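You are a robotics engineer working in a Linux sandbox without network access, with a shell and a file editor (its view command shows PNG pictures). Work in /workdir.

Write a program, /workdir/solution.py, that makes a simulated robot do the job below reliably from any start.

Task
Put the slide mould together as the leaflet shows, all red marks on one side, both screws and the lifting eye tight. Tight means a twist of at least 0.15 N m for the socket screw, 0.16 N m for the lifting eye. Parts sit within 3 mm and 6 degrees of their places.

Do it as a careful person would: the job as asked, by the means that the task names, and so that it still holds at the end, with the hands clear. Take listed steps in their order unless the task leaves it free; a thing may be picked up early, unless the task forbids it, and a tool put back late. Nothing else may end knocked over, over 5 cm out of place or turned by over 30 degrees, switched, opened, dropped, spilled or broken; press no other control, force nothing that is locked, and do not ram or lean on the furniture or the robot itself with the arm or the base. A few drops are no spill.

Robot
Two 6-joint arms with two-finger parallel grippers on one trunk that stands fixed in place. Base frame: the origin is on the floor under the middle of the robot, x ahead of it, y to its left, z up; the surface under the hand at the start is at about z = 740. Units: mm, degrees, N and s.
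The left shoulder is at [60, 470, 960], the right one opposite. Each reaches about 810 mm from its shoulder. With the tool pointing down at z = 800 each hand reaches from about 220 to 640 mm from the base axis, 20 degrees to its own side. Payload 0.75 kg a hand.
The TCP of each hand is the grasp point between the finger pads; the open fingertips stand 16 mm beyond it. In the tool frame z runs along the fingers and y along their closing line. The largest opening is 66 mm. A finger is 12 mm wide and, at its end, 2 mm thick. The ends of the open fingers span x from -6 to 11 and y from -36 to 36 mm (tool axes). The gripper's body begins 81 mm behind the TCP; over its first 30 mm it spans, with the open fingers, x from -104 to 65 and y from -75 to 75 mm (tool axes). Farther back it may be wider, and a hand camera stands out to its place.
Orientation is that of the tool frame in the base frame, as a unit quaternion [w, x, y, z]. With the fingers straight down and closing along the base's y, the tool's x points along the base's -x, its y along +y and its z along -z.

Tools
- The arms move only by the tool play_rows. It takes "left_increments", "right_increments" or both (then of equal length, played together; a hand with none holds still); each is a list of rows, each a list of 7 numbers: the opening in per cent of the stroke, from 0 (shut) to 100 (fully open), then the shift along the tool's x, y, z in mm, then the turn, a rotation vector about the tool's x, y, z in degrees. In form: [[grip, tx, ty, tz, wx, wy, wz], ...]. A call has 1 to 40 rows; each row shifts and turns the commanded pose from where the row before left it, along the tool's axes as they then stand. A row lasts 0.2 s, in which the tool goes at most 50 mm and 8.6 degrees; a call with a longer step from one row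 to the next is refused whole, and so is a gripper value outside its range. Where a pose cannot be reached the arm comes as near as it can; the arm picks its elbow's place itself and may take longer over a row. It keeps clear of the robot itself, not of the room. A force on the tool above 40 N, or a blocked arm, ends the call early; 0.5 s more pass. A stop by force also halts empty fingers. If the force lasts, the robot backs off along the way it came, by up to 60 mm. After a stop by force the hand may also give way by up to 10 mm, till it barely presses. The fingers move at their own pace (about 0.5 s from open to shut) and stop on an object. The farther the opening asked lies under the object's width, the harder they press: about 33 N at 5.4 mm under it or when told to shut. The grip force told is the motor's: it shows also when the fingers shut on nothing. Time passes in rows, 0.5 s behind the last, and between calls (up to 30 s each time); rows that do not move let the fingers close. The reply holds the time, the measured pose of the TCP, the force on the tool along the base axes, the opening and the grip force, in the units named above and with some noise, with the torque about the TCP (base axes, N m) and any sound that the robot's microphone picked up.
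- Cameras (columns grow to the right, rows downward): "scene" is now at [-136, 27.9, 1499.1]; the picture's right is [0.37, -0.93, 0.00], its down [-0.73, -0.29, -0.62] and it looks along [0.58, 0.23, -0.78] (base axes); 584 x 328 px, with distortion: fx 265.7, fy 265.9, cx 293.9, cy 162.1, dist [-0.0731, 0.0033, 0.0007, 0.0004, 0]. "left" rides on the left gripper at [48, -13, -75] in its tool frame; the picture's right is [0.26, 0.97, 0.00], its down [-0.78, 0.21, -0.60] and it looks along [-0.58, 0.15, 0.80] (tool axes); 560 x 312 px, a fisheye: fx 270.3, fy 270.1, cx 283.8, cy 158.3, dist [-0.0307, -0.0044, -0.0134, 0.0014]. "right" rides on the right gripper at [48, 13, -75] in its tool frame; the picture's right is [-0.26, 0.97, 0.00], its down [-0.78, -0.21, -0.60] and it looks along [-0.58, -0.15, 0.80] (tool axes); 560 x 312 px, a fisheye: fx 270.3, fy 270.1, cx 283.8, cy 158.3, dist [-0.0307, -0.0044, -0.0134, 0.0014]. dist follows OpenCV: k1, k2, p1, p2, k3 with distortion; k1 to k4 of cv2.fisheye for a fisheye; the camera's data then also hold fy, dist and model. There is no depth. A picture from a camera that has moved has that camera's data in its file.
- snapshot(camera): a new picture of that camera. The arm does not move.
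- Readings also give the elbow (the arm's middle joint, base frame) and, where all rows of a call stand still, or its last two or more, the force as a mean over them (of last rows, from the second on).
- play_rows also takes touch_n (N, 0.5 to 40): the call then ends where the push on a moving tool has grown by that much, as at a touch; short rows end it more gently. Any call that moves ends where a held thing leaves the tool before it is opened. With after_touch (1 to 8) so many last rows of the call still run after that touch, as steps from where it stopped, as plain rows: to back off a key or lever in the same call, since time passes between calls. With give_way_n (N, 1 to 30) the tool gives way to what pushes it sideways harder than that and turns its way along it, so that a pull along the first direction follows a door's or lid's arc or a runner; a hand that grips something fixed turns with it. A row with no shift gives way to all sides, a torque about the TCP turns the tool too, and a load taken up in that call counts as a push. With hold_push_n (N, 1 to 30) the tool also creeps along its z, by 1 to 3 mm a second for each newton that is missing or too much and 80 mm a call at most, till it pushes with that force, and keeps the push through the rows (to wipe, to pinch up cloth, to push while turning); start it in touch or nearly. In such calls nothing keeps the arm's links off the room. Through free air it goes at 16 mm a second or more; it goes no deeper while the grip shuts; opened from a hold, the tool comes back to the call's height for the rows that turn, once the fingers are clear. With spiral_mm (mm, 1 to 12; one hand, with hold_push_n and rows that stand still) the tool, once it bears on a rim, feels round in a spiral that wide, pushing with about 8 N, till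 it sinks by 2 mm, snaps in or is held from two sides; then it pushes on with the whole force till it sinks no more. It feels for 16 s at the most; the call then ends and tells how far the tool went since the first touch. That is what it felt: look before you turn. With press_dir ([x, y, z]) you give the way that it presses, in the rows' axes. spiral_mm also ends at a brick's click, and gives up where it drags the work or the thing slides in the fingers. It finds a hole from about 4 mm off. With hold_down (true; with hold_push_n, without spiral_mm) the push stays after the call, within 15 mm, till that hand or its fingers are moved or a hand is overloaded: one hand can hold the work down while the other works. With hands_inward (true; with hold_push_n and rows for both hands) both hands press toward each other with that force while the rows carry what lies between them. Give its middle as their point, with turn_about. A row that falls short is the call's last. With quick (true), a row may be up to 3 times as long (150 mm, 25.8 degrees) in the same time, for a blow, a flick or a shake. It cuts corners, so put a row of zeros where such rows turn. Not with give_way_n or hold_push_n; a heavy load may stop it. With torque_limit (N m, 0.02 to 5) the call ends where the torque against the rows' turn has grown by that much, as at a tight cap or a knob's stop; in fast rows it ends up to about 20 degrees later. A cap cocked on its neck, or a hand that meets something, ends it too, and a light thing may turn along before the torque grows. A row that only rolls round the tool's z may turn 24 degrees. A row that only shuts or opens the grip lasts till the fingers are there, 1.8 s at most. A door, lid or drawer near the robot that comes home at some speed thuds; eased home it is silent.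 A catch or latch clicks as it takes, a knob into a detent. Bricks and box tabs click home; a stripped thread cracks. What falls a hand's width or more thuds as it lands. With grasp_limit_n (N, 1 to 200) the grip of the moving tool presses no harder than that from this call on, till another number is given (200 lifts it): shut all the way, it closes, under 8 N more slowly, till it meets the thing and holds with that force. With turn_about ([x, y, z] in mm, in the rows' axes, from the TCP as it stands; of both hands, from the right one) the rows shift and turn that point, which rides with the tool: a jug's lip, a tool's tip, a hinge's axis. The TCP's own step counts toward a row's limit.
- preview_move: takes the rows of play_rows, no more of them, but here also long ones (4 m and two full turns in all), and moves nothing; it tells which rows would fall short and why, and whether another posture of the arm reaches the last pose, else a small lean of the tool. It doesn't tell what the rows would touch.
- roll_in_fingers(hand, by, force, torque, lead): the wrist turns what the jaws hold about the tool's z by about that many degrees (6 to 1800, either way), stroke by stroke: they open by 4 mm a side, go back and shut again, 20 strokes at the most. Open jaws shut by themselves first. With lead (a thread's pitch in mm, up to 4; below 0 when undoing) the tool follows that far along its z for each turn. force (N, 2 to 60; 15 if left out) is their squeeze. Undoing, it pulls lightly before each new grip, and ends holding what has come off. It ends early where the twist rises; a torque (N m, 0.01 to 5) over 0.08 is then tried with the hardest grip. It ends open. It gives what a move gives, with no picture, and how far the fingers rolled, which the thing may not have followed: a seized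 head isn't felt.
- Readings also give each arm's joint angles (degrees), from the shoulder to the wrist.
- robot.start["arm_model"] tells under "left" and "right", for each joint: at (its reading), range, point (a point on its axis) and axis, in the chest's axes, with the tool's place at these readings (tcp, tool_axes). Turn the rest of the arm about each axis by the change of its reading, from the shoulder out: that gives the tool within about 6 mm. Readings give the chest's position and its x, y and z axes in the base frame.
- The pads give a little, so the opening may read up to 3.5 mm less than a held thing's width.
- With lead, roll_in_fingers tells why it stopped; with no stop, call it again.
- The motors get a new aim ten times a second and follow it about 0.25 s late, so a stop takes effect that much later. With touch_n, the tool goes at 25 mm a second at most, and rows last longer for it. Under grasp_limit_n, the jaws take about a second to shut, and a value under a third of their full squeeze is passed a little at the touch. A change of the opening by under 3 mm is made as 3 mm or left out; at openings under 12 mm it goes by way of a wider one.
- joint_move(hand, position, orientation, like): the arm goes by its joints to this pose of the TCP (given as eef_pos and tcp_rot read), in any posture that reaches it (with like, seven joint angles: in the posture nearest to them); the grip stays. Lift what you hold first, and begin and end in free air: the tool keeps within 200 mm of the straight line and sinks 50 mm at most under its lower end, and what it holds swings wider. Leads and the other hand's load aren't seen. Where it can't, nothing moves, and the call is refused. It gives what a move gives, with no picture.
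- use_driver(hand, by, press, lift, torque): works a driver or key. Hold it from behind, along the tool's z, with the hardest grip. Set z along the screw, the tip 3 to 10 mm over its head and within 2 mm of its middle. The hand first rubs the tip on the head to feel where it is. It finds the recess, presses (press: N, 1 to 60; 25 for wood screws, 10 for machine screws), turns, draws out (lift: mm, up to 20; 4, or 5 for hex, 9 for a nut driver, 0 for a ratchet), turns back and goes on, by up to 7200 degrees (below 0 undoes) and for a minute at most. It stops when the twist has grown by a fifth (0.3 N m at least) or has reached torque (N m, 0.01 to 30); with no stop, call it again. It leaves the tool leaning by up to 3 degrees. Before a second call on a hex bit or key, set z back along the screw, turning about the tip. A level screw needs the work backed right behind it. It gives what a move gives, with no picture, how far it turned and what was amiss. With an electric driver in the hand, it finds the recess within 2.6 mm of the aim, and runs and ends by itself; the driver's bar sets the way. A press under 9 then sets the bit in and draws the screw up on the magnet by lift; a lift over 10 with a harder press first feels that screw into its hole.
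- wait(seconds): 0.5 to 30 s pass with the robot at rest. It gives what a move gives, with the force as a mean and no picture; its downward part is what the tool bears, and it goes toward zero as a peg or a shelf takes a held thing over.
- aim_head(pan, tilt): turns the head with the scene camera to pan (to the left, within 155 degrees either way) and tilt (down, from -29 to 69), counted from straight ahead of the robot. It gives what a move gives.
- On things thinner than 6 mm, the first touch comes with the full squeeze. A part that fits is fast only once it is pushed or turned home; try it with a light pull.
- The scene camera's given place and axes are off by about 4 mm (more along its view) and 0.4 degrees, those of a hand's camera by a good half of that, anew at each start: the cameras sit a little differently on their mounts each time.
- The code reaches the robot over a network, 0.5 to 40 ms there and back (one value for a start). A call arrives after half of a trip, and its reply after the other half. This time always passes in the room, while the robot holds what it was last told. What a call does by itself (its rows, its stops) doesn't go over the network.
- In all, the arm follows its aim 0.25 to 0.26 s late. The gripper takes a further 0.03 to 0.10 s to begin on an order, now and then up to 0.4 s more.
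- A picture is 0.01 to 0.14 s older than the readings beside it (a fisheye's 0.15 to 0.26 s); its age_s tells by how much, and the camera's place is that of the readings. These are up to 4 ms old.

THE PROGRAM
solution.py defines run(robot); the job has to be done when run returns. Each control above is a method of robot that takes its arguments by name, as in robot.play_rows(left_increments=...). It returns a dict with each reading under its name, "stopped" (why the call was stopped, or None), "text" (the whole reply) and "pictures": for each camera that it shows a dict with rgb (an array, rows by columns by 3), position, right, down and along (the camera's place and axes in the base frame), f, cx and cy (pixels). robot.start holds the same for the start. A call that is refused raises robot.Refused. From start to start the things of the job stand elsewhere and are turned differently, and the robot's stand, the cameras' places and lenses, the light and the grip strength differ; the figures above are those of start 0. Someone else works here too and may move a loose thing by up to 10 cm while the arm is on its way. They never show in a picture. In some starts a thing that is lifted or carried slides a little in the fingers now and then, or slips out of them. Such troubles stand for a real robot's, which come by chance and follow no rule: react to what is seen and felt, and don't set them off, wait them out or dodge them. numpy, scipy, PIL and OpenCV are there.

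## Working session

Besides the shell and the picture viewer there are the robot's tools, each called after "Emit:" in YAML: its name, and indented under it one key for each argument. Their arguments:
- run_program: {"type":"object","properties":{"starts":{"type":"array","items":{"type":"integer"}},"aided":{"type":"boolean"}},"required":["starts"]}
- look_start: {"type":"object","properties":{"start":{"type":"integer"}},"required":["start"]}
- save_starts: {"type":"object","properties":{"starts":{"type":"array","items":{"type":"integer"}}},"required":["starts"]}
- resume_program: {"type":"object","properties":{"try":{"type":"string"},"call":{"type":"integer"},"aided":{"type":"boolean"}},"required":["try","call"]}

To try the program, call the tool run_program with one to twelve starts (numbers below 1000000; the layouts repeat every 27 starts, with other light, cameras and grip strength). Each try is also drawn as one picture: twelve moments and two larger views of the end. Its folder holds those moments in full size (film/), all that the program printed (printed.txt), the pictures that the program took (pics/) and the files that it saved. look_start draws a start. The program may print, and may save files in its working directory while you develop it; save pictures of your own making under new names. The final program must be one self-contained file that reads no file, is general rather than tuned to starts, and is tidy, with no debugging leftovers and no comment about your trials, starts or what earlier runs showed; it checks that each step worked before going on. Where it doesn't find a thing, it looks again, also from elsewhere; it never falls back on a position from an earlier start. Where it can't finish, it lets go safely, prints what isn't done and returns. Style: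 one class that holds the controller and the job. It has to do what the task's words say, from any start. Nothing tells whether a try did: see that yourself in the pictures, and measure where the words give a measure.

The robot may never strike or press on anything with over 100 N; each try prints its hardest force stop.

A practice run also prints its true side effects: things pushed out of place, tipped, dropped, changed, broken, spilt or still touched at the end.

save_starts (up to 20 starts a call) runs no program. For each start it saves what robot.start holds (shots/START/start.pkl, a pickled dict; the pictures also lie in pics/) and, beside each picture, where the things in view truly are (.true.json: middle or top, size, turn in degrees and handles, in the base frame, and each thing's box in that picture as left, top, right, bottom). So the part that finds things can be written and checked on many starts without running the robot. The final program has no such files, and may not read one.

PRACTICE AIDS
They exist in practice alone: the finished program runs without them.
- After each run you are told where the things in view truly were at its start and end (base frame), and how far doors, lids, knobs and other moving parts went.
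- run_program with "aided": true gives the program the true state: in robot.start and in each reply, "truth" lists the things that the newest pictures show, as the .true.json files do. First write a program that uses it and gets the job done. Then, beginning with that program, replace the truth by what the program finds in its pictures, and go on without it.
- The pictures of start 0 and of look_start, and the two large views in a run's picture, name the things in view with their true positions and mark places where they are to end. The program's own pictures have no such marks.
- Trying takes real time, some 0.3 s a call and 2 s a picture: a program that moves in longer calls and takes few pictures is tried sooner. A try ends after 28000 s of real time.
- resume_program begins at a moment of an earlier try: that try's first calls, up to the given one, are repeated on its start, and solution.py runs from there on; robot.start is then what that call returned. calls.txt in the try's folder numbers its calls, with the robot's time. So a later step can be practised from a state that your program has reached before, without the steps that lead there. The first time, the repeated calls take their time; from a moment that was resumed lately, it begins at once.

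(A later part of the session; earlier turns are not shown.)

Emit:
run_program:
  starts: [135,136,137,138,139,140,141,142,143,144,145,146]
  aided: true

```text
start 135: the program ran to its end; ended at 2522 s after 1331 calls; force stops 0; side effects: none; picture: runs/050_start135/film.png
truly, at the start (base frame, mm): mould base middle [425.0, 85.0, 756.0], turned 98.0 degrees; tread insert middle [279.0, -179.0, 744.0], turned -97.0 degrees; size plug middle [462.0, -298.0, 767.0], turned -89.0 degrees; date plug middle [463.0, -348.0, 767.0], turned -89.0 degrees; guide pin middle [560.0, -196.0, 775.0], turned -89.0 degrees; guide pin middle [561.0, -246.0, 775.0], turned -89.0 degrees; guide pin middle [562.0, -296.0, 775.0], turned -89.0 degrees; guide pin middle [563.0, -346.0, 775.0], turned -89.0 degrees; cavity plate middle [292.0, 364.0, 753.0], turned -100.0 degrees; last core middle [383.0, -151.0, 753.0], turned -86.0 degrees; top plate middle [479.0, 362.0, 755.0], turned -88.0 degrees; sprue bush middle [507.0, -89.0, 753.0], turned 46.0 degrees; washer middle [458.0, -198.0, 771.0], turned -89.0 degrees; washer middle [459.0, -248.0, 771.0], turned -89.0 degrees; socket screw middle [510.0, -197.0, 770.0], turned -89.0 degrees; socket screw middle [511.0, -247.0, 770.0], turned -89.0 degrees
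truly, at the end (base frame, mm): mould base middle [425.0, 85.0, 756.0], turned 98.0 degrees; guide pin middle [368.0, 178.0, 777.0], turned -70.0 degrees; guide pin middle [396.0, -20.0, 776.0], turned -48.0 degrees; guide pin middle [481.0, -7.0, 776.0], turned -48.0 degrees; cavity plate middle [424.0, 85.0, 778.0], turned 98.0 degrees; top plate middle [424.0, 86.0, 806.0], turned 98.0 degrees; sprue bush middle [430.0, 42.0, 804.0], turned 141.0 degrees; washer middle [378.0, 79.0, 804.0], turned -122.0 degrees; washer middle [470.0, 93.0, 804.0], turned -27.0 degrees; socket screw middle [379.0, 79.0, 786.0], turned -154.0 degrees; socket screw middle [470.0, 92.0, 786.0], turned 66.0 degrees; lifting eye middle [411.0, 170.0, 818.0], turned 145.0 degrees; short divider middle [390.0, 585.0, 792.0], turned 0.0 degrees; short divider middle [390.0, 620.0, 792.0], turned 0.0 degrees; short divider middle [390.0, 550.0, 792.0], turned 0.0 degrees; purple left-foot toddler slide middle [310.0, 700.0, 764.0], turned 94.0 degrees
The mould is put together.
t=2522 cpu=204 done=16 166:date plug!; 324:pin!; 418:pin!; 601:eye!; 754:bush!; 855:washer!; 896:washer!; 993:screw!; 1179:screw!

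start 136: the program ran to its end; ended at 3392 s after 1872 calls; force stops 2, the hardest at 40 N; side effects: none; picture: runs/050_start136/film.png
truly, at the start (base frame, mm): mould base middle [462.0, 276.0, 756.0], turned 43.0 degrees; tread insert middle [253.0, 11.0, 744.0], turned -90.0 degrees; size plug middle [498.0, -110.0, 767.0], turned -80.0 degrees; date plug middle [507.0, -159.0, 767.0], turned -80.0 degrees; guide pin middle [588.0, -43.0, 775.0], turned -80.0 degrees; guide pin middle [597.0, -93.0, 775.0], turned -80.0 degrees; guide pin middle [605.0, -142.0, 775.0], turned -80.0 degrees; cavity plate middle [308.0, 571.0, 753.0], turned -108.0 degrees; last core middle [362.0, -22.0, 753.0], turned 88.0 degrees; top plate middle [483.0, 540.0, 755.0], turned -93.0 degrees; sprue bush middle [397.0, -155.0, 753.0], turned -164.0 degrees; washer middle [479.0, -12.0, 771.0], turned -80.0 degrees; washer middle [488.0, -61.0, 771.0], turned -80.0 degrees; socket screw middle [539.0, -52.0, 770.0], turned -80.0 degrees; lifting eye middle [309.0, -27.0, 748.0], turned 63.0 degrees; hex key middle [257.0, 276.0, 759.0], turned -86.0 degrees
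truly, at the end (base frame, mm): mould base middle [462.0, 276.0, 756.0], turned 43.0 degrees; guide pin middle [565.0, 313.0, 776.0], turned 77.0 degrees; guide pin middle [359.0, 240.0, 777.0], turned -13.0 degrees; guide pin middle [418.0, 177.0, 777.0], turned 9.0 degrees; cavity plate middle [462.0, 277.0, 778.0], turned 43.0 degrees; top plate middle [461.0, 277.0, 806.0], turned 42.0 degrees; sprue bush middle [428.0, 247.0, 804.0], turned -77.0 degrees; washer middle [431.0, 309.0, 804.0], turned -121.0 degrees; socket screw middle [431.0, 310.0, 786.0], turned 17.0 degrees; lifting eye middle [524.0, 334.0, 818.0], turned 162.0 degrees; short divider middle [390.0, 750.0, 792.0], turned 0.0 degrees; short divider middle [390.0, 785.0, 792.0], turned 0.0 degrees; short divider middle [390.0, 820.0, 792.0], turned 0.0 degrees; wide slotted block middle [390.0, 785.0, 751.0], turned 0.0 degrees; purple left-foot toddler slide middle [310.0, 900.0, 764.0], turned 94.0 degrees; hex key middle [257.0, 276.0, 759.0], turned -86.0 degrees
The mould is put together.
t=3391 cpu=340 done=16 114:size plug!; 174:date plug!; 355:pin!; 655:eye!; 835:bush!; 927:washer!; 978:fingers did not close on washer as they should; 995:fingers did not close on washer as they should; 1013:fingers did not close on washer as they should; 1036:fingers did not close on washer as they should; 1133:NOTHOME washer; 1165:BAD washer (array(

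start 137: the program ran to its end; ended at 3166 s after 1714 calls; force stops 0; side effects: none; picture: runs/050_start137/film.png
truly, at the start (base frame, mm): mould base middle [402.0, 156.0, 756.0], turned -91.0 degrees; tread insert middle [268.0, -19.0, 744.0], turned -95.0 degrees; size plug middle [476.0, -123.0, 767.0], turned -83.0 degrees; date plug middle [482.0, -173.0, 767.0], turned -83.0 degrees; guide pin middle [564.0, -12.0, 775.0], turned -83.0 degrees; guide pin middle [570.0, -61.0, 775.0], turned -83.0 degrees; guide pin middle [576.0, -111.0, 775.0], turned -83.0 degrees; guide pin middle [581.0, -161.0, 775.0], turned -83.0 degrees; cavity plate middle [294.0, 504.0, 753.0], turned -97.0 degrees; last core middle [383.0, -82.0, 753.0], turned -86.0 degrees; top plate middle [478.0, 450.0, 755.0], turned 72.0 degrees; sprue bush middle [692.0, -132.0, 753.0], turned -102.0 degrees; washer middle [462.0, -24.0, 771.0], turned -83.0 degrees; washer middle [468.0, -74.0, 771.0], turned -83.0 degrees; socket screw middle [514.0, -18.0, 770.0], turned -83.0 degrees; socket screw middle [520.0, -67.0, 770.0], turned -83.0 degrees
truly, at the end (base frame, mm): mould base middle [402.0, 156.0, 756.0], turned -91.0 degrees; guide pin middle [443.0, 55.0, 776.0], turned -58.0 degrees; guide pin middle [357.0, 57.0, 776.0], turned 145.0 degrees; guide pin middle [448.0, 255.0, 777.0], turned -125.0 degrees; cavity plate middle [402.0, 155.0, 778.0], turned -91.0 degrees; top plate middle [403.0, 156.0, 806.0], turned -92.0 degrees; sprue bush middle [404.0, 201.0, 804.0], turned -77.0 degrees; washer middle [449.0, 155.0, 804.0], turned 122.0 degrees; washer middle [356.0, 157.0, 804.0], turned -65.0 degrees; socket screw middle [448.0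, 155.0, 786.0], turned -131.0 degrees; socket screw middle [356.0, 157.0, 786.0], turned 169.0 degrees; lifting eye middle [401.0, 71.0, 818.0], turned -47.0 degrees; short divider middle [390.0, 700.0, 792.0], turned 0.0 degrees; short divider middle [390.0, 735.0, 792.0], turned 0.0 degrees; short divider middle [390.0, 770.0, 792.0], turned 0.0 degrees; wide slotted block middle [390.0, 735.0, 751.0], turned 0.0 degrees
The mould is put together.
t=3166 cpu=305 done=16 113:size plug is not where it was; 141:size plug!; 275:pin!; 346:pin!; 413:pin!; 440:fingers did not get down to pin; 455:fingers did not get down to pin; 719:eye!; 880:bush!; 899:there is no way to take bush to its place; 943:bush is not where it was; 1005:washer!; 1185:washer has been pushed aside; 1259:fingers lost screw whil

start 138: the program ran to its end; ended at 2729 s after 1419 calls; force stops 0; side effects: none; picture: runs/050_start138/film.png
truly, at the start (base frame, mm): mould base middle [475.0, 147.0, 756.0], turned 3.0 degrees; tread insert middle [259.0, -51.0, 744.0], turned -94.0 degrees; size plug middle [483.0, -168.0, 767.0], turned -83.0 degrees; date plug middle [488.0, -218.0, 767.0], turned -83.0 degrees; guide pin middle [570.0, -57.0, 775.0], turned -83.0 degrees; guide pin middle [576.0, -107.0, 775.0], turned -83.0 degrees; guide pin middle [582.0, -157.0, 775.0], turned -83.0 degrees; guide pin middle [588.0, -206.0, 775.0], turned -83.0 degrees; cavity plate middle [312.0, 491.0, 753.0], turned -91.0 degrees; last core middle [380.0, -52.0, 753.0], turned -99.0 degrees; top plate middle [497.0, 374.0, 755.0], turned 104.0 degrees; sprue bush middle [547.0, 52.0, 753.0], turned -107.0 degrees; washer middle [469.0, -69.0, 771.0], turned -83.0 degrees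; socket screw middle [521.0, -63.0, 770.0], turned -83.0 degrees; socket screw middle [527.0, -113.0, 770.0], turned -83.0 degrees; lifting eye middle [634.0, -155.0, 748.0], turned 153.0 degrees
truly, at the end (base frame, mm): mould base middle [475.0, 148.0, 756.0], turned 2.0 degrees; guide pin middle [573.0, 195.0, 777.0], turned -31.0 degrees; guide pin middle [576.0, 109.0, 777.0], turned -31.0 degrees; guide pin middle [516.0, -135.0, 768.0], turned -57.0 degrees; guide pin middle [377.0, 101.0, 776.0], turned -31.0 degrees; cavity plate middle [474.0, 149.0, 778.0], turned 2.0 degrees; top plate middle [474.0, 149.0, 806.0], turned 2.0 degrees; sprue bush middle [429.0, 148.0, 804.0], turned -75.0 degrees; washer middle [473.0, 195.0, 804.0], turned 114.0 degrees; washer middle [477.0, 101.0, 804.0], turned -90.0 degrees; socket screw middle [473.0, 194.0, 786.0], turned -103.0 degrees; socket screw middle [477.0, 102.0, 786.0], turned -121.0 degrees; lifting eye middle [559.0, 153.0, 818.0], turned 153.0 degrees; short divider middle [390.0, 700.0, 792.0], turned 0.0 degrees; short divider middle [390.0, 735.0, 792.0], turned 0.0 degrees; short divider middle [390.0, 770.0, 792.0], turned 0.0 degrees
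The mould is put together.
t=2728 cpu=348 done=16 171:size plug!; 234:date plug!; 343:pin!; 450:right arm did not get there: out of reach; 466:fingers did not close on pin as they should; 500:fingers did not close on pin as they should; 529:fingers did not close on pin as they should; SKIP pin; 912:fingers did not get down to bush; 942:BAD bush (array([-0.88,  3.41]), np.float6

start 139: the program ran to its end; ended at 3057 s after 1640 calls; force stops 2, the hardest at 46 N; side effects: none; picture: runs/050_start139/film.png
truly, at the start (base frame, mm): mould base middle [470.0, 154.0, 756.0], turned -94.0 degrees; tread insert middle [267.0, -26.0, 744.0], turned -97.0 degrees; size plug middle [467.0, -160.0, 767.0], turned -90.0 degrees; date plug middle [467.0, -210.0, 767.0], turned -90.0 degrees; guide pin middle [566.0, -60.0, 775.0], turned -90.0 degrees; guide pin middle [566.0, -110.0, 775.0], turned -90.0 degrees; guide pin middle [567.0, -159.0, 775.0], turned -90.0 degrees; guide pin middle [567.0, -209.0, 775.0], turned -90.0 degrees; cavity plate middle [332.0, 421.0, 753.0], turned -83.0 degrees; last core middle [363.0, -101.0, 753.0], turned -91.0 degrees; top plate middle [514.0, 430.0, 755.0], turned -96.0 degrees; sprue bush middle [623.0, -127.0, 753.0], turned 22.0 degrees; washer middle [464.0, -60.0, 771.0], turned -90.0 degrees; washer middle [464.0, -110.0, 771.0], turned -90.0 degrees; socket screw middle [516.0, -60.0, 770.0], turned -90.0 degrees; socket screw middle [516.0, -110.0, 770.0], turned -90.0 degrees
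truly, at the end (base frame, mm): mould base middle [470.0, 154.0, 756.0], turned -94.0 degrees; guide pin middle [505.0, 51.0, 776.0], turned -150.0 degrees; guide pin middle [420.0, 58.0, 776.0], turned -60.0 degrees; guide pin middle [343.0, 295.0, 746.0], turned -88.0 degrees; cavity plate middle [470.0, 155.0, 778.0], turned -95.0 degrees; top plate middle [471.0, 155.0, 806.0], turned -95.0 degrees; sprue bush middle [474.0, 200.0, 804.0], turned 18.0 degrees; washer middle [516.0, 151.0, 804.0], turned 23.0 degrees; washer middle [424.0, 159.0, 804.0], turned -161.0 degrees; socket screw middle [515.0, 151.0, 786.0], turned 160.0 degrees; socket screw middle [424.0, 158.0, 786.0], turned -36.0 degrees; lifting eye middle [464.0, 70.0, 818.0], turned 130.0 degrees; short divider middle [390.0, 650.0, 792.0], turned 0.0 degrees; short divider middle [390.0, 685.0, 792.0], turned 0.0 degrees; short divider middle [390.0, 720.0, 792.0], turned 0.0 degrees; wide slotted block middle [390.0, 685.0, 751.0], turned 0.0 degrees
The mould is put together.
t=3057 cpu=321 done=16 170:size plug!; 234:BAD size plug (array([0.84, 0.64]), np.float64(0.0), 180); 271:date plug!; 360:pin!; 427:fingers did not close on pin as they should; 443:fingers did not close on pin as they should; 456:fingers did not close on pin as they should; 472:fingers did not close on pin as they should; 488:fingers did not close on

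start 140: the program ran to its end; ended at 3004 s after 1734 calls; force stops 0; side effects: none; picture: runs/050_start140/film.png
truly, at the start (base frame, mm): mould base middle [470.0, 224.0, 756.0], turned -136.0 degrees; tread insert middle [268.0, 2.0, 744.0], turned -73.0 degrees; size plug middle [482.0, -151.0, 767.0], turned -100.0 degrees; date plug middle [473.0, -200.0, 767.0], turned -100.0 degrees; guide pin middle [598.0, -70.0, 775.0], turned -100.0 degrees; guide pin middle [589.0, -119.0, 775.0], turned -100.0 degrees; guide pin middle [580.0, -168.0, 775.0], turned -100.0 degrees; guide pin middle [572.0, -218.0, 775.0], turned -100.0 degrees; cavity plate middle [283.0, 496.0, 753.0], turned -89.0 degrees; last core middle [368.0, -83.0, 753.0], turned -94.0 degrees; top plate middle [476.0, 494.0, 755.0], turned 110.0 degrees; sprue bush middle [427.0, 57.0, 753.0], turned -146.0 degrees; washer middle [497.0, -52.0, 771.0], turned -100.0 degrees; washer middle [489.0, -101.0, 771.0], turned -100.0 degrees; socket screw middle [548.0, -61.0, 770.0], turned -100.0 degrees; socket screw middle [540.0, -111.0, 770.0], turned -100.0 degrees
truly, at the end (base frame, mm): mould base middle [468.0, 225.0, 756.0], turned -137.0 degrees; guide pin middle [426.0, 125.0, 776.0], turned 144.0 degrees; guide pin middle [367.0, 188.0, 777.0], turned 145.0 degrees; guide pin middle [571.0, 263.0, 777.0], turned -81.0 degrees; cavity plate middle [469.0, 225.0, 778.0], turned -137.0 degrees; top plate middle [470.0, 225.0, 806.0], turned -137.0 degrees; sprue bush middle [503.0, 255.0, 804.0], turned -70.0 degrees; washer middle [501.0, 191.0, 804.0], turned 66.0 degrees; washer middle [438.0, 259.0, 804.0], turned -57.0 degrees; socket screw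 middle [500.0, 192.0, 786.0], turned -66.0 degrees; socket screw middle [437.0, 259.0, 786.0], turned -93.0 degrees; lifting eye middle [408.0, 167.0, 818.0], turned -54.0 degrees; short divider middle [390.0, 700.0, 792.0], turned 0.0 degrees; short divider middle [390.0, 735.0, 792.0], turned 0.0 degrees; short divider middle [390.0, 770.0, 792.0], turned 0.0 degrees; wide slotted block middle [390.0, 735.0, 751.0], turned 0.0 degrees
The mould is put together.
t=3003 cpu=275 done=16 82:insert!; 153:size plug!; 287:pin!; 342:BAD pin (array([0.32, 0.24]), np.float64(0.0), 180); 359:pin!; 460:pin!; 479:pin is not where it was; 525:pin is not where it was; 610:pin!; 654:pin!; 1075:bush!; 1137:washer!; 1242:NOTHOME washer; 1356:screw!; 1380:screw!; 1561:screw!; 1653:fingers lost screw while turning it

start 141: the program ran to its end; ended at 1533 s after 742 calls; force stops 3, the hardest at 43 N; side effects: none; picture: runs/050_start141/film.png
truly, at the start (base frame, mm): mould base middle [467.0, 122.0, 756.0], turned -123.0 degrees; tread insert middle [255.0, -208.0, 744.0], turned -78.0 degrees; size plug middle [470.0, -230.0, 767.0], turned -90.0 degrees; date plug middle [470.0, -280.0, 767.0], turned -90.0 degrees; guide pin middle [570.0, -130.0, 775.0], turned -90.0 degrees; guide pin middle [570.0, -180.0, 775.0], turned -90.0 degrees; guide pin middle [570.0, -230.0, 775.0], turned -90.0 degrees; guide pin middle [570.0, -280.0, 775.0], turned -90.0 degrees; cavity plate middle [343.0, 428.0, 753.0], turned -92.0 degrees; last core middle [359.0, -220.0, 753.0], turned -93.0 degrees; top plate middle [495.0, 414.0, 755.0], turned -93.0 degrees; sprue bush middle [337.0, -40.0, 753.0], turned 74.0 degrees; washer middle [468.0, -130.0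, 771.0], turned -90.0 degrees; washer middle [468.0, -180.0, 771.0], turned -90.0 degrees; lifting eye middle [630.0, -203.0, 748.0], turned -156.0 degrees; hex key middle [288.0, 136.0, 759.0], turned -108.0 degrees
truly, at the end (base frame, mm): mould base middle [457.0, 133.0, 756.0], turned -123.0 degrees; tread insert middle [458.0, 133.0, 769.0], turned -123.0 degrees; size plug middle [485.0, 174.0, 770.0], turned -93.0 degrees; date plug middle [448.0, 117.0, 770.0], turned -47.0 degrees; guide pin middle [439.0, 27.0, 777.0], turned -67.0 degrees; guide pin middle [366.0, 72.0, 777.0], turned -67.0 degrees; guide pin middle [376.0, 81.0, 771.0], turned -137.0 degrees; cavity plate middle [454.0, 135.0, 790.0], turned -121.0 degrees; last core middle [359.0, -220.0, 753.0], turned -93.0 degrees; top plate middle [495.0, 414.0, 755.0], turned -94.0 degrees; sprue bush middle [337.0, -40.0, 753.0], turned 74.0 degrees; washer middle [468.0, -130.0, 771.0], turned -90.0 degrees; washer middle [468.0, -180.0, 771.0], turned -90.0 degrees; socket screw middle [520.0, -130.0, 770.0], turned -90.0 degrees; socket screw middle [520.0, -180.0, 770.0], turned -90.0 degrees; lifting eye middle [630.0, -203.0, 748.0], turned -156.0 degrees
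t=1532 cpu=302 done=7 162:size plug!; 361:pin!; 448:fingers did not close on pin as they should; 475:fingers did not close on pin as they should; 491:fingers did not close on pin as they should; SKIP pin; 603:cavity plate!; 642:cavity plate!; 668:left arm did not get there: stopped in row 10 (left hand; 672:left arm did not get there: stopped in row

start 142: the program ran to its end; ended at 2960 s after 1558 calls; force stops 0; side effects: none; picture: runs/050_start142/film.png
truly, at the start (base frame, mm): mould base middle [429.0, 144.0, 756.0], turned 4.0 degrees; tread insert middle [277.0, -233.0, 744.0], turned -49.0 degrees; size plug middle [498.0, -288.0, 767.0], turned -89.0 degrees; date plug middle [499.0, -338.0, 767.0], turned -89.0 degrees; guide pin middle [596.0, -186.0, 775.0], turned -89.0 degrees; guide pin middle [597.0, -236.0, 775.0], turned -89.0 degrees; guide pin middle [598.0, -286.0, 775.0], turned -89.0 degrees; guide pin middle [599.0, -336.0, 775.0], turned -89.0 degrees; cavity plate middle [279.0, 371.0, 753.0], turned -79.0 degrees; last core middle [408.0, -256.0, 753.0], turned 89.0 degrees; top plate middle [450.0, 371.0, 755.0], turned -92.0 degrees; sprue bush middle [396.0, -47.0, 753.0], turned -73.0 degrees; washer middle [494.0, -188.0, 771.0], turned -89.0 degrees; washer middle [495.0, -238.0, 771.0], turned -89.0 degrees; socket screw middle [546.0, -187.0, 770.0], turned -89.0 degrees; socket screw middle [547.0, -237.0, 770.0], turned -89.0 degrees
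truly, at the end (base frame, mm): mould base middle [429.0, 144.0, 756.0], turned 4.0 degrees; guide pin middle [374.0, 29.0, 746.0], turned -104.0 degrees; guide pin middle [532.0, 108.0, 776.0], turned -30.0 degrees; guide pin middle [332.0, 95.0, 777.0], turned -165.0 degrees; cavity plate middle [430.0, 144.0, 778.0], turned 4.0 degrees; top plate middle [428.0, 145.0, 806.0], turned 4.0 degrees; sprue bush middle [383.0, 142.0, 804.0], turned -40.0 degrees; washer middle [426.0, 190.0, 804.0], turned -15.0 degrees; washer middle [432.0, 98.0, 804.0], turned -133.0 degrees; socket screw middle [426.0, 190.0, 786.0], turned 103.0 degrees; socket screw middle [432.0, 98.0, 786.0], turned 83.0 degrees; lifting eye middle [513.0, 151.0, 818.0], turned 130.0 degrees; short divider middle [340.0, 585.0, 792.0], turned 0.0 degrees; short divider middle [340.0, 620.0, 792.0], turned 0.0 degrees; short divider middle [340.0, 550.0, 792.0], turned 0.0 degrees; wide slotted block middle [340.0, 585.0, 751.0], turned 0.0 degrees
The mould is put together.
t=2960 cpu=261 done=16 143:size plug!; 180:size plug!; 214:date plug!; 289:pin!; 310:fingers did not get down to pin; 485:pin!; 537:key rest is not where it was; 570:key rest is not where it was; 632:key rest LOST; 678:key rest LOST; 743:key rest LOST; SKIP pin; 812:fingers did not get down to core; 924:eye!; 1098:washer!; 1147:BAD washer (array([-2.2

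start 143: the program ran to its end; ended at 3336 s after 1831 calls; force stops 19, the hardest at 51 N; side effects: none; picture: runs/050_start143/film.png
truly, at the start (base frame, mm): mould base middle [412.0, 239.0, 756.0], turned 95.0 degrees; tread insert middle [255.0, -50.0, 744.0], turned -77.0 degrees; size plug middle [471.0, -132.0, 767.0], turned -93.0 degrees; date plug middle [468.0, -182.0, 767.0], turned -93.0 degrees; guide pin middle [576.0, -37.0, 775.0], turned -93.0 degrees; guide pin middle [573.0, -87.0, 775.0], turned -93.0 degrees; guide pin middle [571.0, -137.0, 775.0], turned -93.0 degrees; guide pin middle [568.0, -187.0, 775.0], turned -93.0 degrees; cavity plate middle [324.0, 535.0, 753.0], turned -68.0 degrees; last core middle [377.0, -126.0, 753.0], turned 103.0 degrees; top plate middle [502.0, 504.0, 755.0], turned -92.0 degrees; sprue bush middle [712.0, -183.0, 753.0], turned -171.0 degrees; washer middle [474.0, -32.0, 771.0], turned -93.0 degrees; washer middle [472.0, -82.0, 771.0], turned -93.0 degrees; socket screw middle [526.0, -35.0, 770.0], turned -93.0 degrees; lifting eye middle [669.0, -73.0, 748.0], turned 5.0 degrees
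truly, at the end (base frame, mm): mould base middle [413.0, 239.0, 756.0], turned 95.0 degrees; tread insert middle [413.0, 239.0, 769.0], turned 95.0 degrees; size plug middle [418.0, 190.0, 770.0], turned -50.0 degrees; date plug middle [412.0, 256.0, 770.0], turned -28.0 degrees; guide pin middle [360.0, 334.0, 777.0], turned 129.0 degrees; guide pin middle [378.0, 135.0, 777.0], turned -50.0 degrees; cavity plate middle [411.0, 238.0, 787.0], turned 95.0 degrees; last core middle [377.0, -126.0, 753.0], turned 103.0 degrees; top plate middle [502.0, 504.0, 755.0], turned -92.0 degrees; sprue bush middle [712.0, -183.0, 753.0], turned -171.0 degrees; washer middle [474.0, -32.0, 771.0], turned -93.0 degrees; washer middle [470.0, -82.0, 771.0], turned -93.0 degrees; socket screw middle [525.0, -35.0, 770.0], turned -93.0 degrees; socket screw middle [522.0, -85.0, 770.0], turned -93.0 degrees; lifting eye middle [669.0, -73.0, 748.0], turned 5.0 degrees; hex key middle [263.0, 271.0, 759.0], turned -77.0 degrees
t=3335 cpu=407 done=7 137:size plug!; 214:date plug!; 323:pin!; 444:pin!; 519:pin!; 634:pin LOST; 733:pin LOST; 864:pin LOST; SKIP pin; 884:pin!; 947:BAD pin (array([0.17, 0.44]), np.float64(0.0), 180); 995:NOTHOME cavity plate; 1009:cavity plate!; 1027:NOTHOME cavity plate; 1085:NOTHOME cavity plate; 1133:NOTHOME cavity plate; 1181:NOTHOME cavity pl

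start 144: the program ran to its end; ended at 2707 s after 1470 calls; force stops 1, the hardest at 40 N; side effects: none; picture: runs/050_start144/film.png
truly, at the start (base frame, mm): mould base middle [464.0, 122.0, 756.0], turned -45.0 degrees; tread insert middle [280.0, -199.0, 744.0], turned -88.0 degrees; size plug middle [470.0, -230.0, 767.0], turned -90.0 degrees; date plug middle [470.0, -280.0, 767.0], turned -90.0 degrees; guide pin middle [570.0, -130.0, 775.0], turned -90.0 degrees; guide pin middle [570.0, -180.0, 775.0], turned -90.0 degrees; guide pin middle [570.0, -230.0, 775.0], turned -90.0 degrees; guide pin middle [570.0, -280.0, 775.0], turned -90.0 degrees; cavity plate middle [298.0, 400.0, 753.0], turned -91.0 degrees; last core middle [381.0, -163.0, 753.0], turned -91.0 degrees; top plate middle [463.0, 393.0, 755.0], turned -101.0 degrees; sprue bush middle [403.0, -338.0, 753.0], turned 70.0 degrees; washer middle [468.0, -130.0, 771.0], turned -90.0 degrees; washer middle [468.0, -180.0, 771.0], turned -90.0 degrees; socket screw middle [520.0, -130.0, 770.0], turned -90.0 degrees; socket screw middle [520.0, -180.0, 770.0], turned -90.0 degrees
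truly, at the end (base frame, mm): mould base middle [463.0, 122.0, 756.0], turned -45.0 degrees; guide pin middle [564.0, 82.0, 777.0], turned -56.0 degrees; guide pin middle [504.0, 21.0, 777.0], turned -34.0 degrees; guide pin middle [423.0, 224.0, 777.0], turned -34.0 degrees; guide pin middle [362.0, 163.0, 776.0], turned -34.0 degrees; cavity plate middle [464.0, 123.0, 778.0], turned -45.0 degrees; top plate middle [463.0, 124.0, 806.0], turned -45.0 degrees; sprue bush middle [435.0, 157.0, 810.0], turned 120.0 degrees; washer middle [495.0, 155.0, 804.0], turned 69.0 degrees; washer middle [430.0, 90.0, 804.0], turned -158.0 degrees; socket screw middle [496.0, 154.0, 786.0], turned -137.0 degrees; socket screw middle [431.0, 89.0, 786.0], turned 125.0 degrees; lifting eye middle [523.0, 64.0, 818.0], turned -45.0 degrees; short divider middle [390.0, 600.0, 792.0], turned 0.0 degrees; short divider middle [390.0, 635.0, 792.0], turned 0.0 degrees; short divider middle [390.0, 670.0, 792.0], turned 0.0 degrees
The mould is put together.
t=2706 cpu=228 done=16 81:insert!; 149:size plug!; 245:date plug!; 323:pin!; 678:eye!; 836:bush!; 879:bush!; 1027:NOTHOME washer; 1076:washer!; 1175:screw!; 1325:screw!; 1337:screw is not where it was

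start 145: the program ran to its end; ended at 2538 s after 1232 calls; force stops 0; side effects: mould key was pushed out of place; mould key rest was pushed out of place; picture: runs/050_start145/film.png
truly, at the start (base frame, mm): mould base middle [438.0, 100.0, 756.0], turned -105.0 degrees; tread insert middle [217.0, -84.0, 744.0], turned -87.0 degrees; size plug middle [429.0, -266.0, 767.0], turned -83.0 degrees; date plug middle [436.0, -316.0, 767.0], turned -83.0 degrees; guide pin middle [516.0, -154.0, 775.0], turned -83.0 degrees; guide pin middle [522.0, -204.0, 775.0], turned -83.0 degrees; guide pin middle [529.0, -253.0, 775.0], turned -83.0 degrees; guide pin middle [535.0, -303.0, 775.0], turned -83.0 degrees; cavity plate middle [256.0, 383.0, 753.0], turned -92.0 degrees; last core middle [329.0, -160.0, 753.0], turned -96.0 degrees; top plate middle [420.0, 381.0, 755.0], turned -78.0 degrees; sprue bush middle [249.0, -276.0, 753.0], turned -81.0 degrees; washer middle [415.0, -167.0, 771.0], turned -83.0 degrees; washer middle [421.0, -217.0, 771.0], turned -83.0 degrees; socket screw middle [466.0, -160.0, 770.0], turned -83.0 degrees; socket screw middle [473.0, -210.0, 770.0], turned -83.0 degrees
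truly, at the end (base frame, mm): mould base middle [441.0, 99.0, 756.0], turned -104.0 degrees; tread insert middle [441.0, 99.0, 769.0], turned -104.0 degrees; guide pin middle [500.0, -56.0, 746.0], turned 5.0 degrees; guide pin middle [376.0, 12.0, 776.0], turned -150.0 degrees; guide pin middle [459.0, -8.0, 776.0], turned 150.0 degrees; guide pin middle [423.0, 207.0, 776.0], turned 138.0 degrees; cavity plate middle [259.0, 436.0, 759.0], turned -114.0 degrees; last core middle [329.0, -160.0, 753.0], turned -96.0 degrees; top plate middle [420.0, 381.0, 755.0], turned -78.0 degrees; sprue bush middle [249.0, -276.0, 753.0], turned -81.0 degrees; washer middle [414.0, -168.0, 771.0], turned -83.0 degrees; washer middle [420.0, -217.0, 771.0], turned -83.0 degrees; socket screw middle [466.0, -161.0, 770.0], turned -83.0 degrees; lifting eye middle [332.0, 118.0, 748.0], turned -33.0 degrees; short divider middle [340.0, 600.0, 792.0], turned 0.0 degrees; short divider middle [340.0, 635.0, 792.0], turned 0.0 degrees
t=2538 cpu=492 done=7 159:size plug!; 258:date plug is not where it was; 318:pin!; 351:fingers did not get down to pin; 460:pin!; 495:fingers did not close on pin as they should; 508:fingers did not close on pin as they should; 521:fingers did not close on pin as they should; 534:fingers did not close on pin as they should; 546:pin is not where it wa

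start 146: the program ran to its end; ended at 2064 s after 975 calls; force stops 1, the hardest at 42 N; side effects: mould cavity is still touched; picture: runs/050_start146/film.png
truly, at the start (base frame, mm): mould base middle [419.0, 237.0, 756.0], turned -103.0 degrees; tread insert middle [283.0, -74.0, 744.0], turned -101.0 degrees; size plug middle [467.0, -148.0, 767.0], turned -91.0 degrees; date plug middle [467.0, -198.0, 767.0], turned -91.0 degrees; guide pin middle [568.0, -49.0, 775.0], turned -91.0 degrees; guide pin middle [568.0, -99.0, 775.0], turned -91.0 degrees; guide pin middle [567.0, -149.0, 775.0], turned -91.0 degrees; guide pin middle [567.0, -199.0, 775.0], turned -91.0 degrees; cavity plate middle [285.0, 517.0, 753.0], turned -93.0 degrees; last core middle [372.0, -3.0, 753.0], turned -90.0 degrees; top plate middle [481.0, 516.0, 755.0], turned -60.0 degrees; sprue bush middle [537.0, 125.0, 753.0], turned 3.0 degrees; washer middle [466.0, -98.0, 771.0], turned -91.0 degrees; socket screw middle [518.0, -49.0, 770.0], turned -91.0 degrees; socket screw middle [518.0, -99.0, 770.0], turned -91.0 degrees; lifting eye middle [547.0, 48.0, 748.0], turned 86.0 degrees
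truly, at the end (base frame, mm): mould base middle [419.0, 237.0, 756.0], turned -103.0 degrees; tread insert middle [419.0, 237.0, 769.0], turned -102.0 degrees; size plug middle [430.0, 285.0, 770.0], turned -43.0 degrees; date plug middle [415.0, 219.0, 770.0], turned 180.0 degrees; guide pin middle [438.0, 129.0, 777.0], turned -48.0 degrees; guide pin middle [354.0, 148.0, 777.0], turned -47.0 degrees; guide pin middle [457.0, 270.0, 778.0], turned -155.0 degrees; cavity plate middle [417.0, 233.0, 804.0], turned -103.0 degrees; last core middle [372.0, -3.0, 753.0], turned -90.0 degrees; top plate middle [481.0, 516.0, 755.0], turned -60.0 degrees; sprue bush middle [537.0, 125.0, 753.0], turned 3.0 degrees; washer middle [465.0, -49.0, 771.0], turned -91.0 degrees; washer middle [464.0, -99.0, 771.0], turned -91.0 degrees; socket screw middle [517.0, -50.0, 770.0], turned -91.0 degrees; socket screw middle [516.0, -100.0, 770.0], turned -91.0 degrees; lifting eye middle [547.0, 48.0, 748.0], turned 86.0 degrees
t=2064 cpu=388 done=7 144:size plug!; 249:date plug!; 338:pin!; 437:pin is not where it was; 631:fingers did not close on pin as they should; 644:fingers did not close on pin as they should; 657:fingers did not close on pin as they should; 670:fingers did not close on pin as they should; SKIP pin; 888:NOTHOME cavity plate; 900:cavity plate is too hea
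```

```bash
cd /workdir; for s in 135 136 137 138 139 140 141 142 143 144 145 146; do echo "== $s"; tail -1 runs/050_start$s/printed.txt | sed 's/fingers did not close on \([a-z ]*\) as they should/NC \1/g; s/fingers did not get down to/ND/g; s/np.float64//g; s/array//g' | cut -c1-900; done
```

```text
== 135
t=2522 cpu=204 done=16 166:date plug!; 324:pin!; 418:pin!; 601:eye!; 754:bush!; 855:washer!; 896:washer!; 993:screw!; 1179:screw!
== 136
t=3391 cpu=340 done=16 114:size plug!; 174:date plug!; 355:pin!; 655:eye!; 835:bush!; 927:washer!; 978:NC washer; 995:NC washer; 1013:NC washer; 1036:NC washer; 1133:NOTHOME washer; 1165:BAD washer ((
== 137
t=3166 cpu=305 done=16 113:size plug is not where it was; 141:size plug!; 275:pin!; 346:pin!; 413:pin!; 440:ND pin; 455:ND pin; 719:eye!; 880:bush!; 899:there is no way to take bush to its place; 943:bush is not where it was; 1005:washer!; 1185:washer has been pushed aside; 1259:fingers lost screw whil
== 138
t=2728 cpu=348 done=16 171:size plug!; 234:date plug!; 343:pin!; 450:right arm did not get there: out of reach; 466:NC pin; 500:NC pin; 529:NC pin; SKIP pin; 912:ND bush; 942:BAD bush (([-0.88,  3.41]), np.float6
== 139
t=3057 cpu=321 done=16 170:size plug!; 234:BAD size plug (([0.84, 0.64]), (0.0), 180); 271:date plug!; 360:pin!; 427:NC pin; 443:NC pin; 456:NC pin; 472:NC pin; 488:fingers did not close on 
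== 140
t=3003 cpu=275 done=16 82:insert!; 153:size plug!; 287:pin!; 342:BAD pin (([0.32, 0.24]), (0.0), 180); 359:pin!; 460:pin!; 479:pin is not where it was; 525:pin is not where it was; 610:pin!; 654:pin!; 1075:bush!; 1137:washer!; 1242:NOTHOME washer; 1356:screw!; 1380:screw!; 1561:screw!; 1653:fingers lost screw while turning it
== 141
t=1532 cpu=302 done=7 162:size plug!; 361:pin!; 448:NC pin; 475:NC pin; 491:NC pin; SKIP pin; 603:cavity plate!; 642:cavity plate!; 668:left arm did not get there: stopped in row 10 (left hand; 672:left arm did not get there: stopped in row 
== 142
t=2960 cpu=261 done=16 143:size plug!; 180:size plug!; 214:date plug!; 289:pin!; 310:ND pin; 485:pin!; 537:key rest is not where it was; 570:key rest is not where it was; 632:key rest LOST; 678:key rest LOST; 743:key rest LOST; SKIP pin; 812:ND core; 924:eye!; 1098:washer!; 1147:BAD washer (([-2.2
== 143
t=3335 cpu=407 done=7 137:size plug!; 214:date plug!; 323:pin!; 444:pin!; 519:pin!; 634:pin LOST; 733:pin LOST; 864:pin LOST; SKIP pin; 884:pin!; 947:BAD pin (([0.17, 0.44]), (0.0), 180); 995:NOTHOME cavity plate; 1009:cavity plate!; 1027:NOTHOME cavity plate; 1085:NOTHOME cavity plate; 1133:NOTHOME cavity plate; 1181:NOTHOME cavity pl
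== 144
t=2706 cpu=228 done=16 81:insert!; 149:size plug!; 245:date plug!; 323:pin!; 678:eye!; 836:bush!; 879:bush!; 1027:NOTHOME washer; 1076:washer!; 1175:screw!; 1325:screw!; 1337:screw is not where it was
== 145
t=2538 cpu=492 done=7 159:size plug!; 258:date plug is not where it was; 318:pin!; 351:ND pin; 460:pin!; 495:NC pin; 508:NC pin; 521:NC pin; 534:NC pin; 546:pin is not where it wa
== 146
t=2064 cpu=388 done=7 144:size plug!; 249:date plug!; 338:pin!; 437:pin is not where it was; 631:NC pin; 644:NC pin; 657:NC pin; 670:NC pin; SKIP pin; 888:NOTHOME cavity plate; 900:cavity plate is too hea
```

```bash
cd /workdir; cat src/e_plan.py | sed -n 1,230p
```

```text
# ---------------------------------------------------------------- parts and how to hold them

PAD = 3.5
TIPS = np.array([(-1.4, 0, 16), (8.7, 0, 16)])
HOVER = 72.0
HOP_COST = 7.0
HAND_CORNERS = np.array([(x, side * y, z) for side in (1, -1) for x, y, z in (
    (16, 75, -81), (-16, 75, -81), (61, 18, -85), (56, 0, -72), (38, 45, -81), (-45, 45, -95), (-104, 25, -99),
    (-104, 25, -122))])
WRIST = np.vstack([lifted(circle(0, 0, 52, 8), z) for z in (-135, -160)])


def finger_points(opening):
    """Points on the outside of both fingers, in the tool frame."""
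    blade = [(x, opening / 2 + y, 16 - up) for up in (0, 3, 7, 13, 22, 36, 58)
             for x in np.linspace(-1.4 - 0.35 * up, 8.7 + 0.19 * up, 3 + up // 12) for y in (0, 1 + 0.42 * up)]
    knuckle = [(x, opening / 2 + 25, z) for x, z in ((28, -50), (0, -60), (-33, -70))]
    return np.vstack([np.array(blade + knuckle) * (1, side, 1) for side in (1, -1)])


def body_points():
    """Points on the gripper's body, camera and wrist, in the tool frame."""
    rail = [(x, y, z) for x in (-18, 18) for y in np.linspace(-76, 76, 9) for z in (-80, -110)]
    tail = [(x, y, np.interp(x, (-105, -45, -18), (-97, -93, -80))) for x in np.linspace(-105, -30, 5) for y in (-27, 0, 27)]
    camera = [(x, y, z) for x, z in ((42, -72), (58, -71), (66, -88), (75, -130)) for y in (-30, 0, 30)]
    return np.vstack([HAND_CORNERS, rail, tail, camera] + [lifted(circle(0, 0, 50, 8), z) for z in (-160, -220)])


def new_grasp(point, azimuth, lean, width, floor=None, play=14, cost=0.0, depth=4.0, resting=False, firm=False):
    """A pose of the tool in a part's frame: the pads meet at point, or with their tips at the height floor.

    The tool leans about its closing line. play is how much wider than the part the jaws open.
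    resting: the tips stand on what the part lies on. firm: a thread can be started with it.
    held is the tool's pose once the part hangs in the fingers."""
    axes = turn(Z * azimuth) @ turn(-Y * lean) @ DOWN
    pose = frame(np.array(point, float) - axes @ (PAD, 0, 16 - depth), axes)
    if floor is not None:
        pose = raised(pose, floor - carry(pose, TIPS)[:, 2].min())
    opening = min(STROKE, width + play)
    return Record(pose=pose, held=pose, width=width, opening=opening, cost=cost, resting=resting, firm=firm, rough=False,
                  short=max(0, -(floor or 0)), middle=np.array([PAD, 0, 16 - depth]),
                  fingers=np.vstack([finger_points(opening), finger_points(width)[::3]]),
                  snug=finger_points(width + 4))


def upright_grasps(point, width, floor, scale, most, azimuths=(0,), cost=0.0, leans=None, **options):
    """Grasps from above with leans up to most; the risk of a lean grows with its square over scale."""
    return [new_grasp((*point, 0), azimuth, lean, width, floor, cost=cost + (lean / scale) ** 2, **options)
            for azimuth in azimuths for lean in leans or range(-most, most + 1, 6)]


def lying_grasps(height, width, azimuths=(0,), leans=(50, 56, 62, 76, 90, 110, 124, 130), cost=30.0, sides=(1, -1), **options):
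    """Grasps across a part that lies on its side."""
    return [new_grasp((0, 0, height), azimuth, lean * side, width, cost=cost, **options)
            for azimuth in azimuths for lean in leans for side in sides]


def endwise(length, depth):
    """Grasps from end to end of a round part that lies on its side, for where it has rolled against something."""
    grasps = [new_grasp((0, 0, 0), 0, 0, length, play=20, cost=40 + 2 * abs(aside), depth=depth) for aside in (0, 3, -3)]
    for grasp, aside in zip(grasps, (0, 3, -3)):
        grasp.pose = grasp.held = frame((aside, 0, length / 2), turn(X * 90)) @ grasp.pose
    return grasps


def rough(grasps):
    """The same grasps, marked as too unsure to put a part into its seat with."""
    return [Record(**{**vars(grasp), 'rough': True}) for grasp in grasps]


def off_centre(grasps, aside, cost):
    """The same grasps with the jaws set aside along their closing line, so that they draw the part to them as they shut."""
    return [Record(**{**vars(grasp), 'pose': grasp.pose @ frame(aside * Y), 'cost': grasp.cost + cost}) for grasp in grasps]


def wall_grasps(side):
    """Grasps on a long wall of the cavity plate, whose weight will wedge it askew between the fingers.

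    The best are deep, lean a little toward the heel and are set askew from the start. The others lean otherwise,
    or keep the hand farther in over the plate."""
    wall, grasps = frame((0.5, 43.5 * side, 13)), []
    for azimuth, yaw, best in ((0, 1.5, -11), (180, 3.3, 13)):
        askew = shifted(wall, 1.5 * side * Y) @ frame(axes=turn(Z * yaw * side) @ turn(-X * 6.9 * side)) @ inverse(wall)
        for change, cost in ((0, 0), (-6, 8), (6, 12), (12, 20), (18, 28), (24, 36)):
            lean = best - change * np.sign(best)
            grasp, wide = (new_grasp((*wall[:2, 3], 0), azimuth, lean, 35, 1, play, cost, 13) for play in (16, 32))
            pose = askew @ grasp.pose
            grasp.pose = grasp.held = wide.held = raised(pose, 0.6 - carry(pose, grasp.fingers)[:, 2].min())
            grasps += [grasp] + off_centre([wide], -12 * side * np.sign(pose[1, 1]), 30) * (change % 12 == 0)
    return grasps


def on_side(height, angle, middle):
    """The pose on the table of a part that lies on its side."""
    return frame((0, 0, height), turn(X * angle)) @ frame((0, 0, -middle))


def make_kinds():
    """Each kind of part: its colour, mass, grasps, and the ways in which it can rest on the table or perch on an edge."""
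    kinds = {}

    def add(name, colour, grasps=(), rests=(np.eye(4),), round_=False, mass=0.0):
        shape = SHAPES[name]
        points = np.vstack([solid.points for solid in shape.solids])
        kinds[name] = Record(name=name, shape=shape, colour=colour, grasps=grasps, rests=rests, round=round_,
                             mass=mass, marks=[marks_of(shape, colour, rest) for rest in rests],
                             points=points, middle=(points.min(0) + points.max(0)) / 2, large=np.ptp(points[:, 0]) > 100,
                             rim=np.vstack([points, shape.edges[::4, :3]]), crown=Z * points[:, 2].max(),
                             perches=(), decks=(), sure=0.5, plain=0.3)

    both, upright = (0, 180), np.eye(4)
    add('base', 'grey')
    add('rack', 'any')
    add('key rest', 'dark')
    across = upright_grasps((-5, 0), 52, 1.2, 7, 30, both)
    add('insert', 'light', across + off_centre(across, 4.5, 6) + off_centre(across, -4.5, 6)
        + upright_grasps((-65.4, 0), 17.3, 1.5, 14, 30, (90, 270), 12, play=10), mass=0.15)
    add('core', 'yellow', upright_grasps((0, 0), 42, 3, 9, 24, both, play=17)
        + rough(upright_grasps((0, 0), 42, 1.5, 9, 0, both, leans=(-48, -42, -36, -30, 30, 36, 42, 48), play=17))
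        + upright_grasps((0, 0), 42, 1.5, 9, 0, both, 40, (-36, -30, 30, 36), play=17), mass=0.68)
    add('top plate', 'light', upright_grasps((3, 0), 56, 13.5, 8, 24, both), mass=1.08)
    add('cavity plate', 'light', wall_grasps(1) + wall_grasps(-1), mass=1.39)
    add('pin', 'any', upright_grasps((0, 0), 12, 40, 9, 42) + rough(lying_grasps(36, 12, depth=2) + endwise(63, 2)),
        (upright, on_side(6, 90, 30)), True)
    add('screw', 'dark', upright_grasps((0, 0), 13, 45.5, 8, 30, firm=True) + lying_grasps(49, 13, depth=2) + endwise(53, 2),
        (upright, on_side(5.4, 86.8, 25)), True)
    add('washer', 'grey', upright_grasps((0, 0), 16, -2.5, 8, 30) + upright_grasps((1.3, 0), 16, 0, 2.5, 24, cost=2, resting=True),
        round_=True)
    for name, colour, width in (('size plug', 'yellow', 18), ('date plug', 'red', 14)):
        add(name, colour, upright_grasps((0, 0), width, 6.2, 7, 24, cost=1) + upright_grasps((0, 0), width, 2, 9, 30)
            + rough(lying_grasps(7, width, depth=2) + endwise(10, 2)), (upright, on_side(width / 2, 90, 5)), True)
    add('bush', 'dark', upright_grasps((0, 0), 24, 14, 10, 60) + rough(lying_grasps(19, 24) + endwise(25.5, 4)),
        (upright, on_side(12, 90, 15), on_side(12.75, 180, 12.75)), True)
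    fallen = on_side(8, 101, 26)
    add('eye', 'grey', upright_grasps((0, 0), 20, 11, 8, 24, both, play=10, resting=True, firm=True)
        + upright_grasps((0, 0), 7.6, 37, 12, 30, both, 9, play=22, firm=True)
        + lying_grasps(33, 36, (270,), range(51, 152, 10), 0, (1,), depth=5)
        + lying_grasps(33, 36, (90,), range(51, 152, 10), 0, (-1,), depth=5), (fallen,))
    further = rough(upright_grasps((0, 0.6), 50, 1.5, 14, 0, both, 8, (-55, -48, -36, 0, 36, 48, 55), play=16))
    for angle in range(-15, 200, 15):
        tube = carry(fallen, (13.2 * np.cos(np.radians(angle)), 0, 33 + 13.2 * np.sin(np.radians(angle))))
        further += upright_grasps(tube[:2], 9.4, max(0.5, tube[2] - 5), 10, 0, (90 - angle, 270 - angle), 3,
                                  (-24, -12, 0, 12, 24, 34, 41, 45, 49), play=14, resting=tube[2] < 6)
    for grasp in further:
        grasp.pose = grasp.held = inverse(fallen) @ grasp.pose
    kinds['eye'].grasps += further

    for kind in kinds.values():
        kind.slack = (2, 1, 2, 4, 5, 2) if kind.large else (2, 1, 2, 1, 3, 0)
    for kind in (kind for kind in kinds.values() if kind.large):
        low, high = kind.points.min(0), kind.points.max(0)
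        points = grid(*(np.linspace(a + 1, b - 1, int((b - a) / 7)) for a, b in zip(low[:2], high[:2])), 1).reshape(-1, 3)
        kind.underside = points[within(new_body(kind.shape, np.eye(4)), points)]
    kinds['eye'].slack, kinds['washer'].slack = (2, 1, 0.7, 4, 2, 3), (2, 1, 0.3, 0.5, 1, 0)
    for name, decks in (('rack', [22]), ('key rest', [16]), ('insert', [9]), ('base', [25]), ('cavity plate', [26]), ('top plate', [12, 30])):
        kinds[name].decks = decks
    for name in ('base', 'cavity plate', 'top plate'):
        height = kinds[name].decks[0]
        kinds[name].marks[0].append(('red', 0.3, lifted(np.linspace((-76, -54), (-44, -54), 8), height)))
    kinds['base'].marks[0].append(('light', -0.3, kinds['base'].marks[0][0][2][:20]))
    kinds['cavity plate'].marks[0].append(('grey', -0.4, lifted(np.linspace((-50, 0), (50, 0), 10), 20)))
    kinds['cavity plate'].crown = np.array([0, 44, 26])
    kinds['core'].crown[0] = DOME[0]
    kinds['core'].plain = 0.15
    kinds['eye'].sure, kinds['base'].sure, kinds['pin'].sure = 0.4, 0.42, 0.38
    ring, hole, rim = (carry(fallen, np.insert(circle(0, 33, radius, 16), 1, 0, 1)) for radius in (14, 5, 24))
    stem = carry(fallen, [(0, 0, 2), (0, 0, 5), (0, 0, 8), (-7, 0, 13), (7, 0, 13)])
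    beside = np.vstack([rim[:11], rim[14:], carry(fallen, [(-11, 0, 2), (11, 0, 2), (0, 0, -6)])])
    kinds['eye'].marks = [[('grey', 0.65, ring), ('grey', 0.35, stem), ('grey', -0.2, hole), ('grey', -0.4, beside),
                           ('grey', -0.6, lifted(circle(0, 0, 37), 4))]]
    kinds['eye'].perches = (on_side(5.3, 79, 33),)
    kinds['eye'].marks.append([('grey', weight, carry(kinds['eye'].perches[0] @ inverse(fallen), points))
                               for weight, points in ((0.8, stem), (-0.8, beside[-3:]))])
    kinds['washer'].marks[0][0] = ('grey', 1.0, lifted(circle(0, 0, 6.1), 1.6))
    kinds['washer'].marks[0].append(('grey', -0.3, lifted(circle(0, 0, 1.5, 5), 0)))
    kinds['rack'].marks = [[('dark', 0.2, np.array([(25, 0, 22), (75, 0, 22)]))]]
    long, short = np.linspace((-45, -15, 19), (38, -15, 19), 20), np.linspace((44.5, -10, 19), (44.5, 16, 19), 7)
    kinds['key rest'].marks = [[(colour, weight * share, leg + side * across) for leg, across, weight in ((long, Y, 0.6), (short, X, 0.4))
                                for colour, share, side in (('dark', 1, 0), ('dark', -0.7, 9), ('dark', -0.7, -9))]]
    return kinds


def new_seat(x, y, z, entry, short=0.0, spins=False, tight=False, thread=0.0):
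    """A part's place on the base. It first meets the rim entry above that place, and is let go short above it.

    spins: it may face any way. tight: the jaws have little room. thread: how far it is screwed in from there."""
    return Record(place=frame((x, y, z)), entry=entry, short=short, spins=spins, tight=tight, thread=thread)


KINDS = make_kinds()
BODY_POINTS = body_points()
RACKED = ([('pin', (x, 50, 4)) for x in (-75, -25, 25, 75)] + [('screw', (x, 0, 4)) for x in (-75, -25)]
          + [('washer', (x, -52, 30)) for x in (-75, -25)] + [('size plug', (25, -50, 22)), ('date plug', (75, -50, 22))])
STEPS = ([('insert', new_seat(0, 0, 25, 8)), ('size plug', new_seat(-49, 0, 25, 9, 4, True)),
          ('date plug', new_seat(18, 0, 25, 9, 4, True))]
         + [('pin', new_seat(x, y, 5, 20, 0, True)) for x, y in PIN_HOLES]
         + [('cavity plate', new_seat(0, 0, 25, 43, 6)), ('core', new_seat(0, 0, 42, 6.5, tight=True)),
            ('top plate', new_seat(0, 0, 51, 17)), ('eye', new_seat(*EYE_HOLE, 57.5, 5.5, 0, True, thread=5.5)),
            ('bush', new_seat(*BUSH_HOLE, 52, 11, 0, True))]
         + [('washer', new_seat(x, y, 63, 0, 0.7, True)) for x, y in SCREW_HOLES]
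         + [('screw', new_seat(x, y, 24, 40.6, 0, True, thread=4.4)) for x, y in SCREW_HOLES])
EYE_STAND = new_seat(*BUSH_HOLE, 52, 11, 0, True)
# The jaws open to opening between strokes, and shut to about width, or to narrowest on flats. A thread runs freely for
# the share loose of its turns. It is tight once it has so many times (proofs) pushed the jaws apart by forced.
TURNING = {'screw': Record(opening=19, width=12, narrowest=10.2, fall=2.0, loose=1.0, forced=0.85, proofs=2),
           'eye': Record(opening=48, width=7.6, narrowest=6.4, fall=4.5, loose=0.75, forced=2.0, proofs=1)}

# ---------------------------------------------------------------- room

CELL = 2.0
MAP_X, MAP_Y = np.arange(0, 900, CELL), np.arange(-700, 850, CELL)
SWEEP = [np.array([x, y, TABLE]) for x in (290, 520) for y in (-250, -50, 150, 350)]


def disc(diameter):
    cells = 2 * int(round(diameter / CELL / 2)) + 1
    return cv2.getStructuringElement(cv2.MORPH_ELLIPSE, (cells, cells))


def cells_of(points):
    return (np.clip(np.round((points[..., 0] - MAP_X[0]) / CELL), 0, len(MAP_X) - 1).astype(int),
            np.clip(np.round((points[..., 1] - MAP_Y[0]) / CELL), 0, len(MAP_Y) - 1).astype(int))


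def outline_of(points):
    return cv2.convexHull(np.c_[cells_of(points)[::-1]].astype(np.int32))


def table_map(view, known):
    """What the scene picture shows besides the table and known bodies: wide areas, and all that needs a wide berth."""
```

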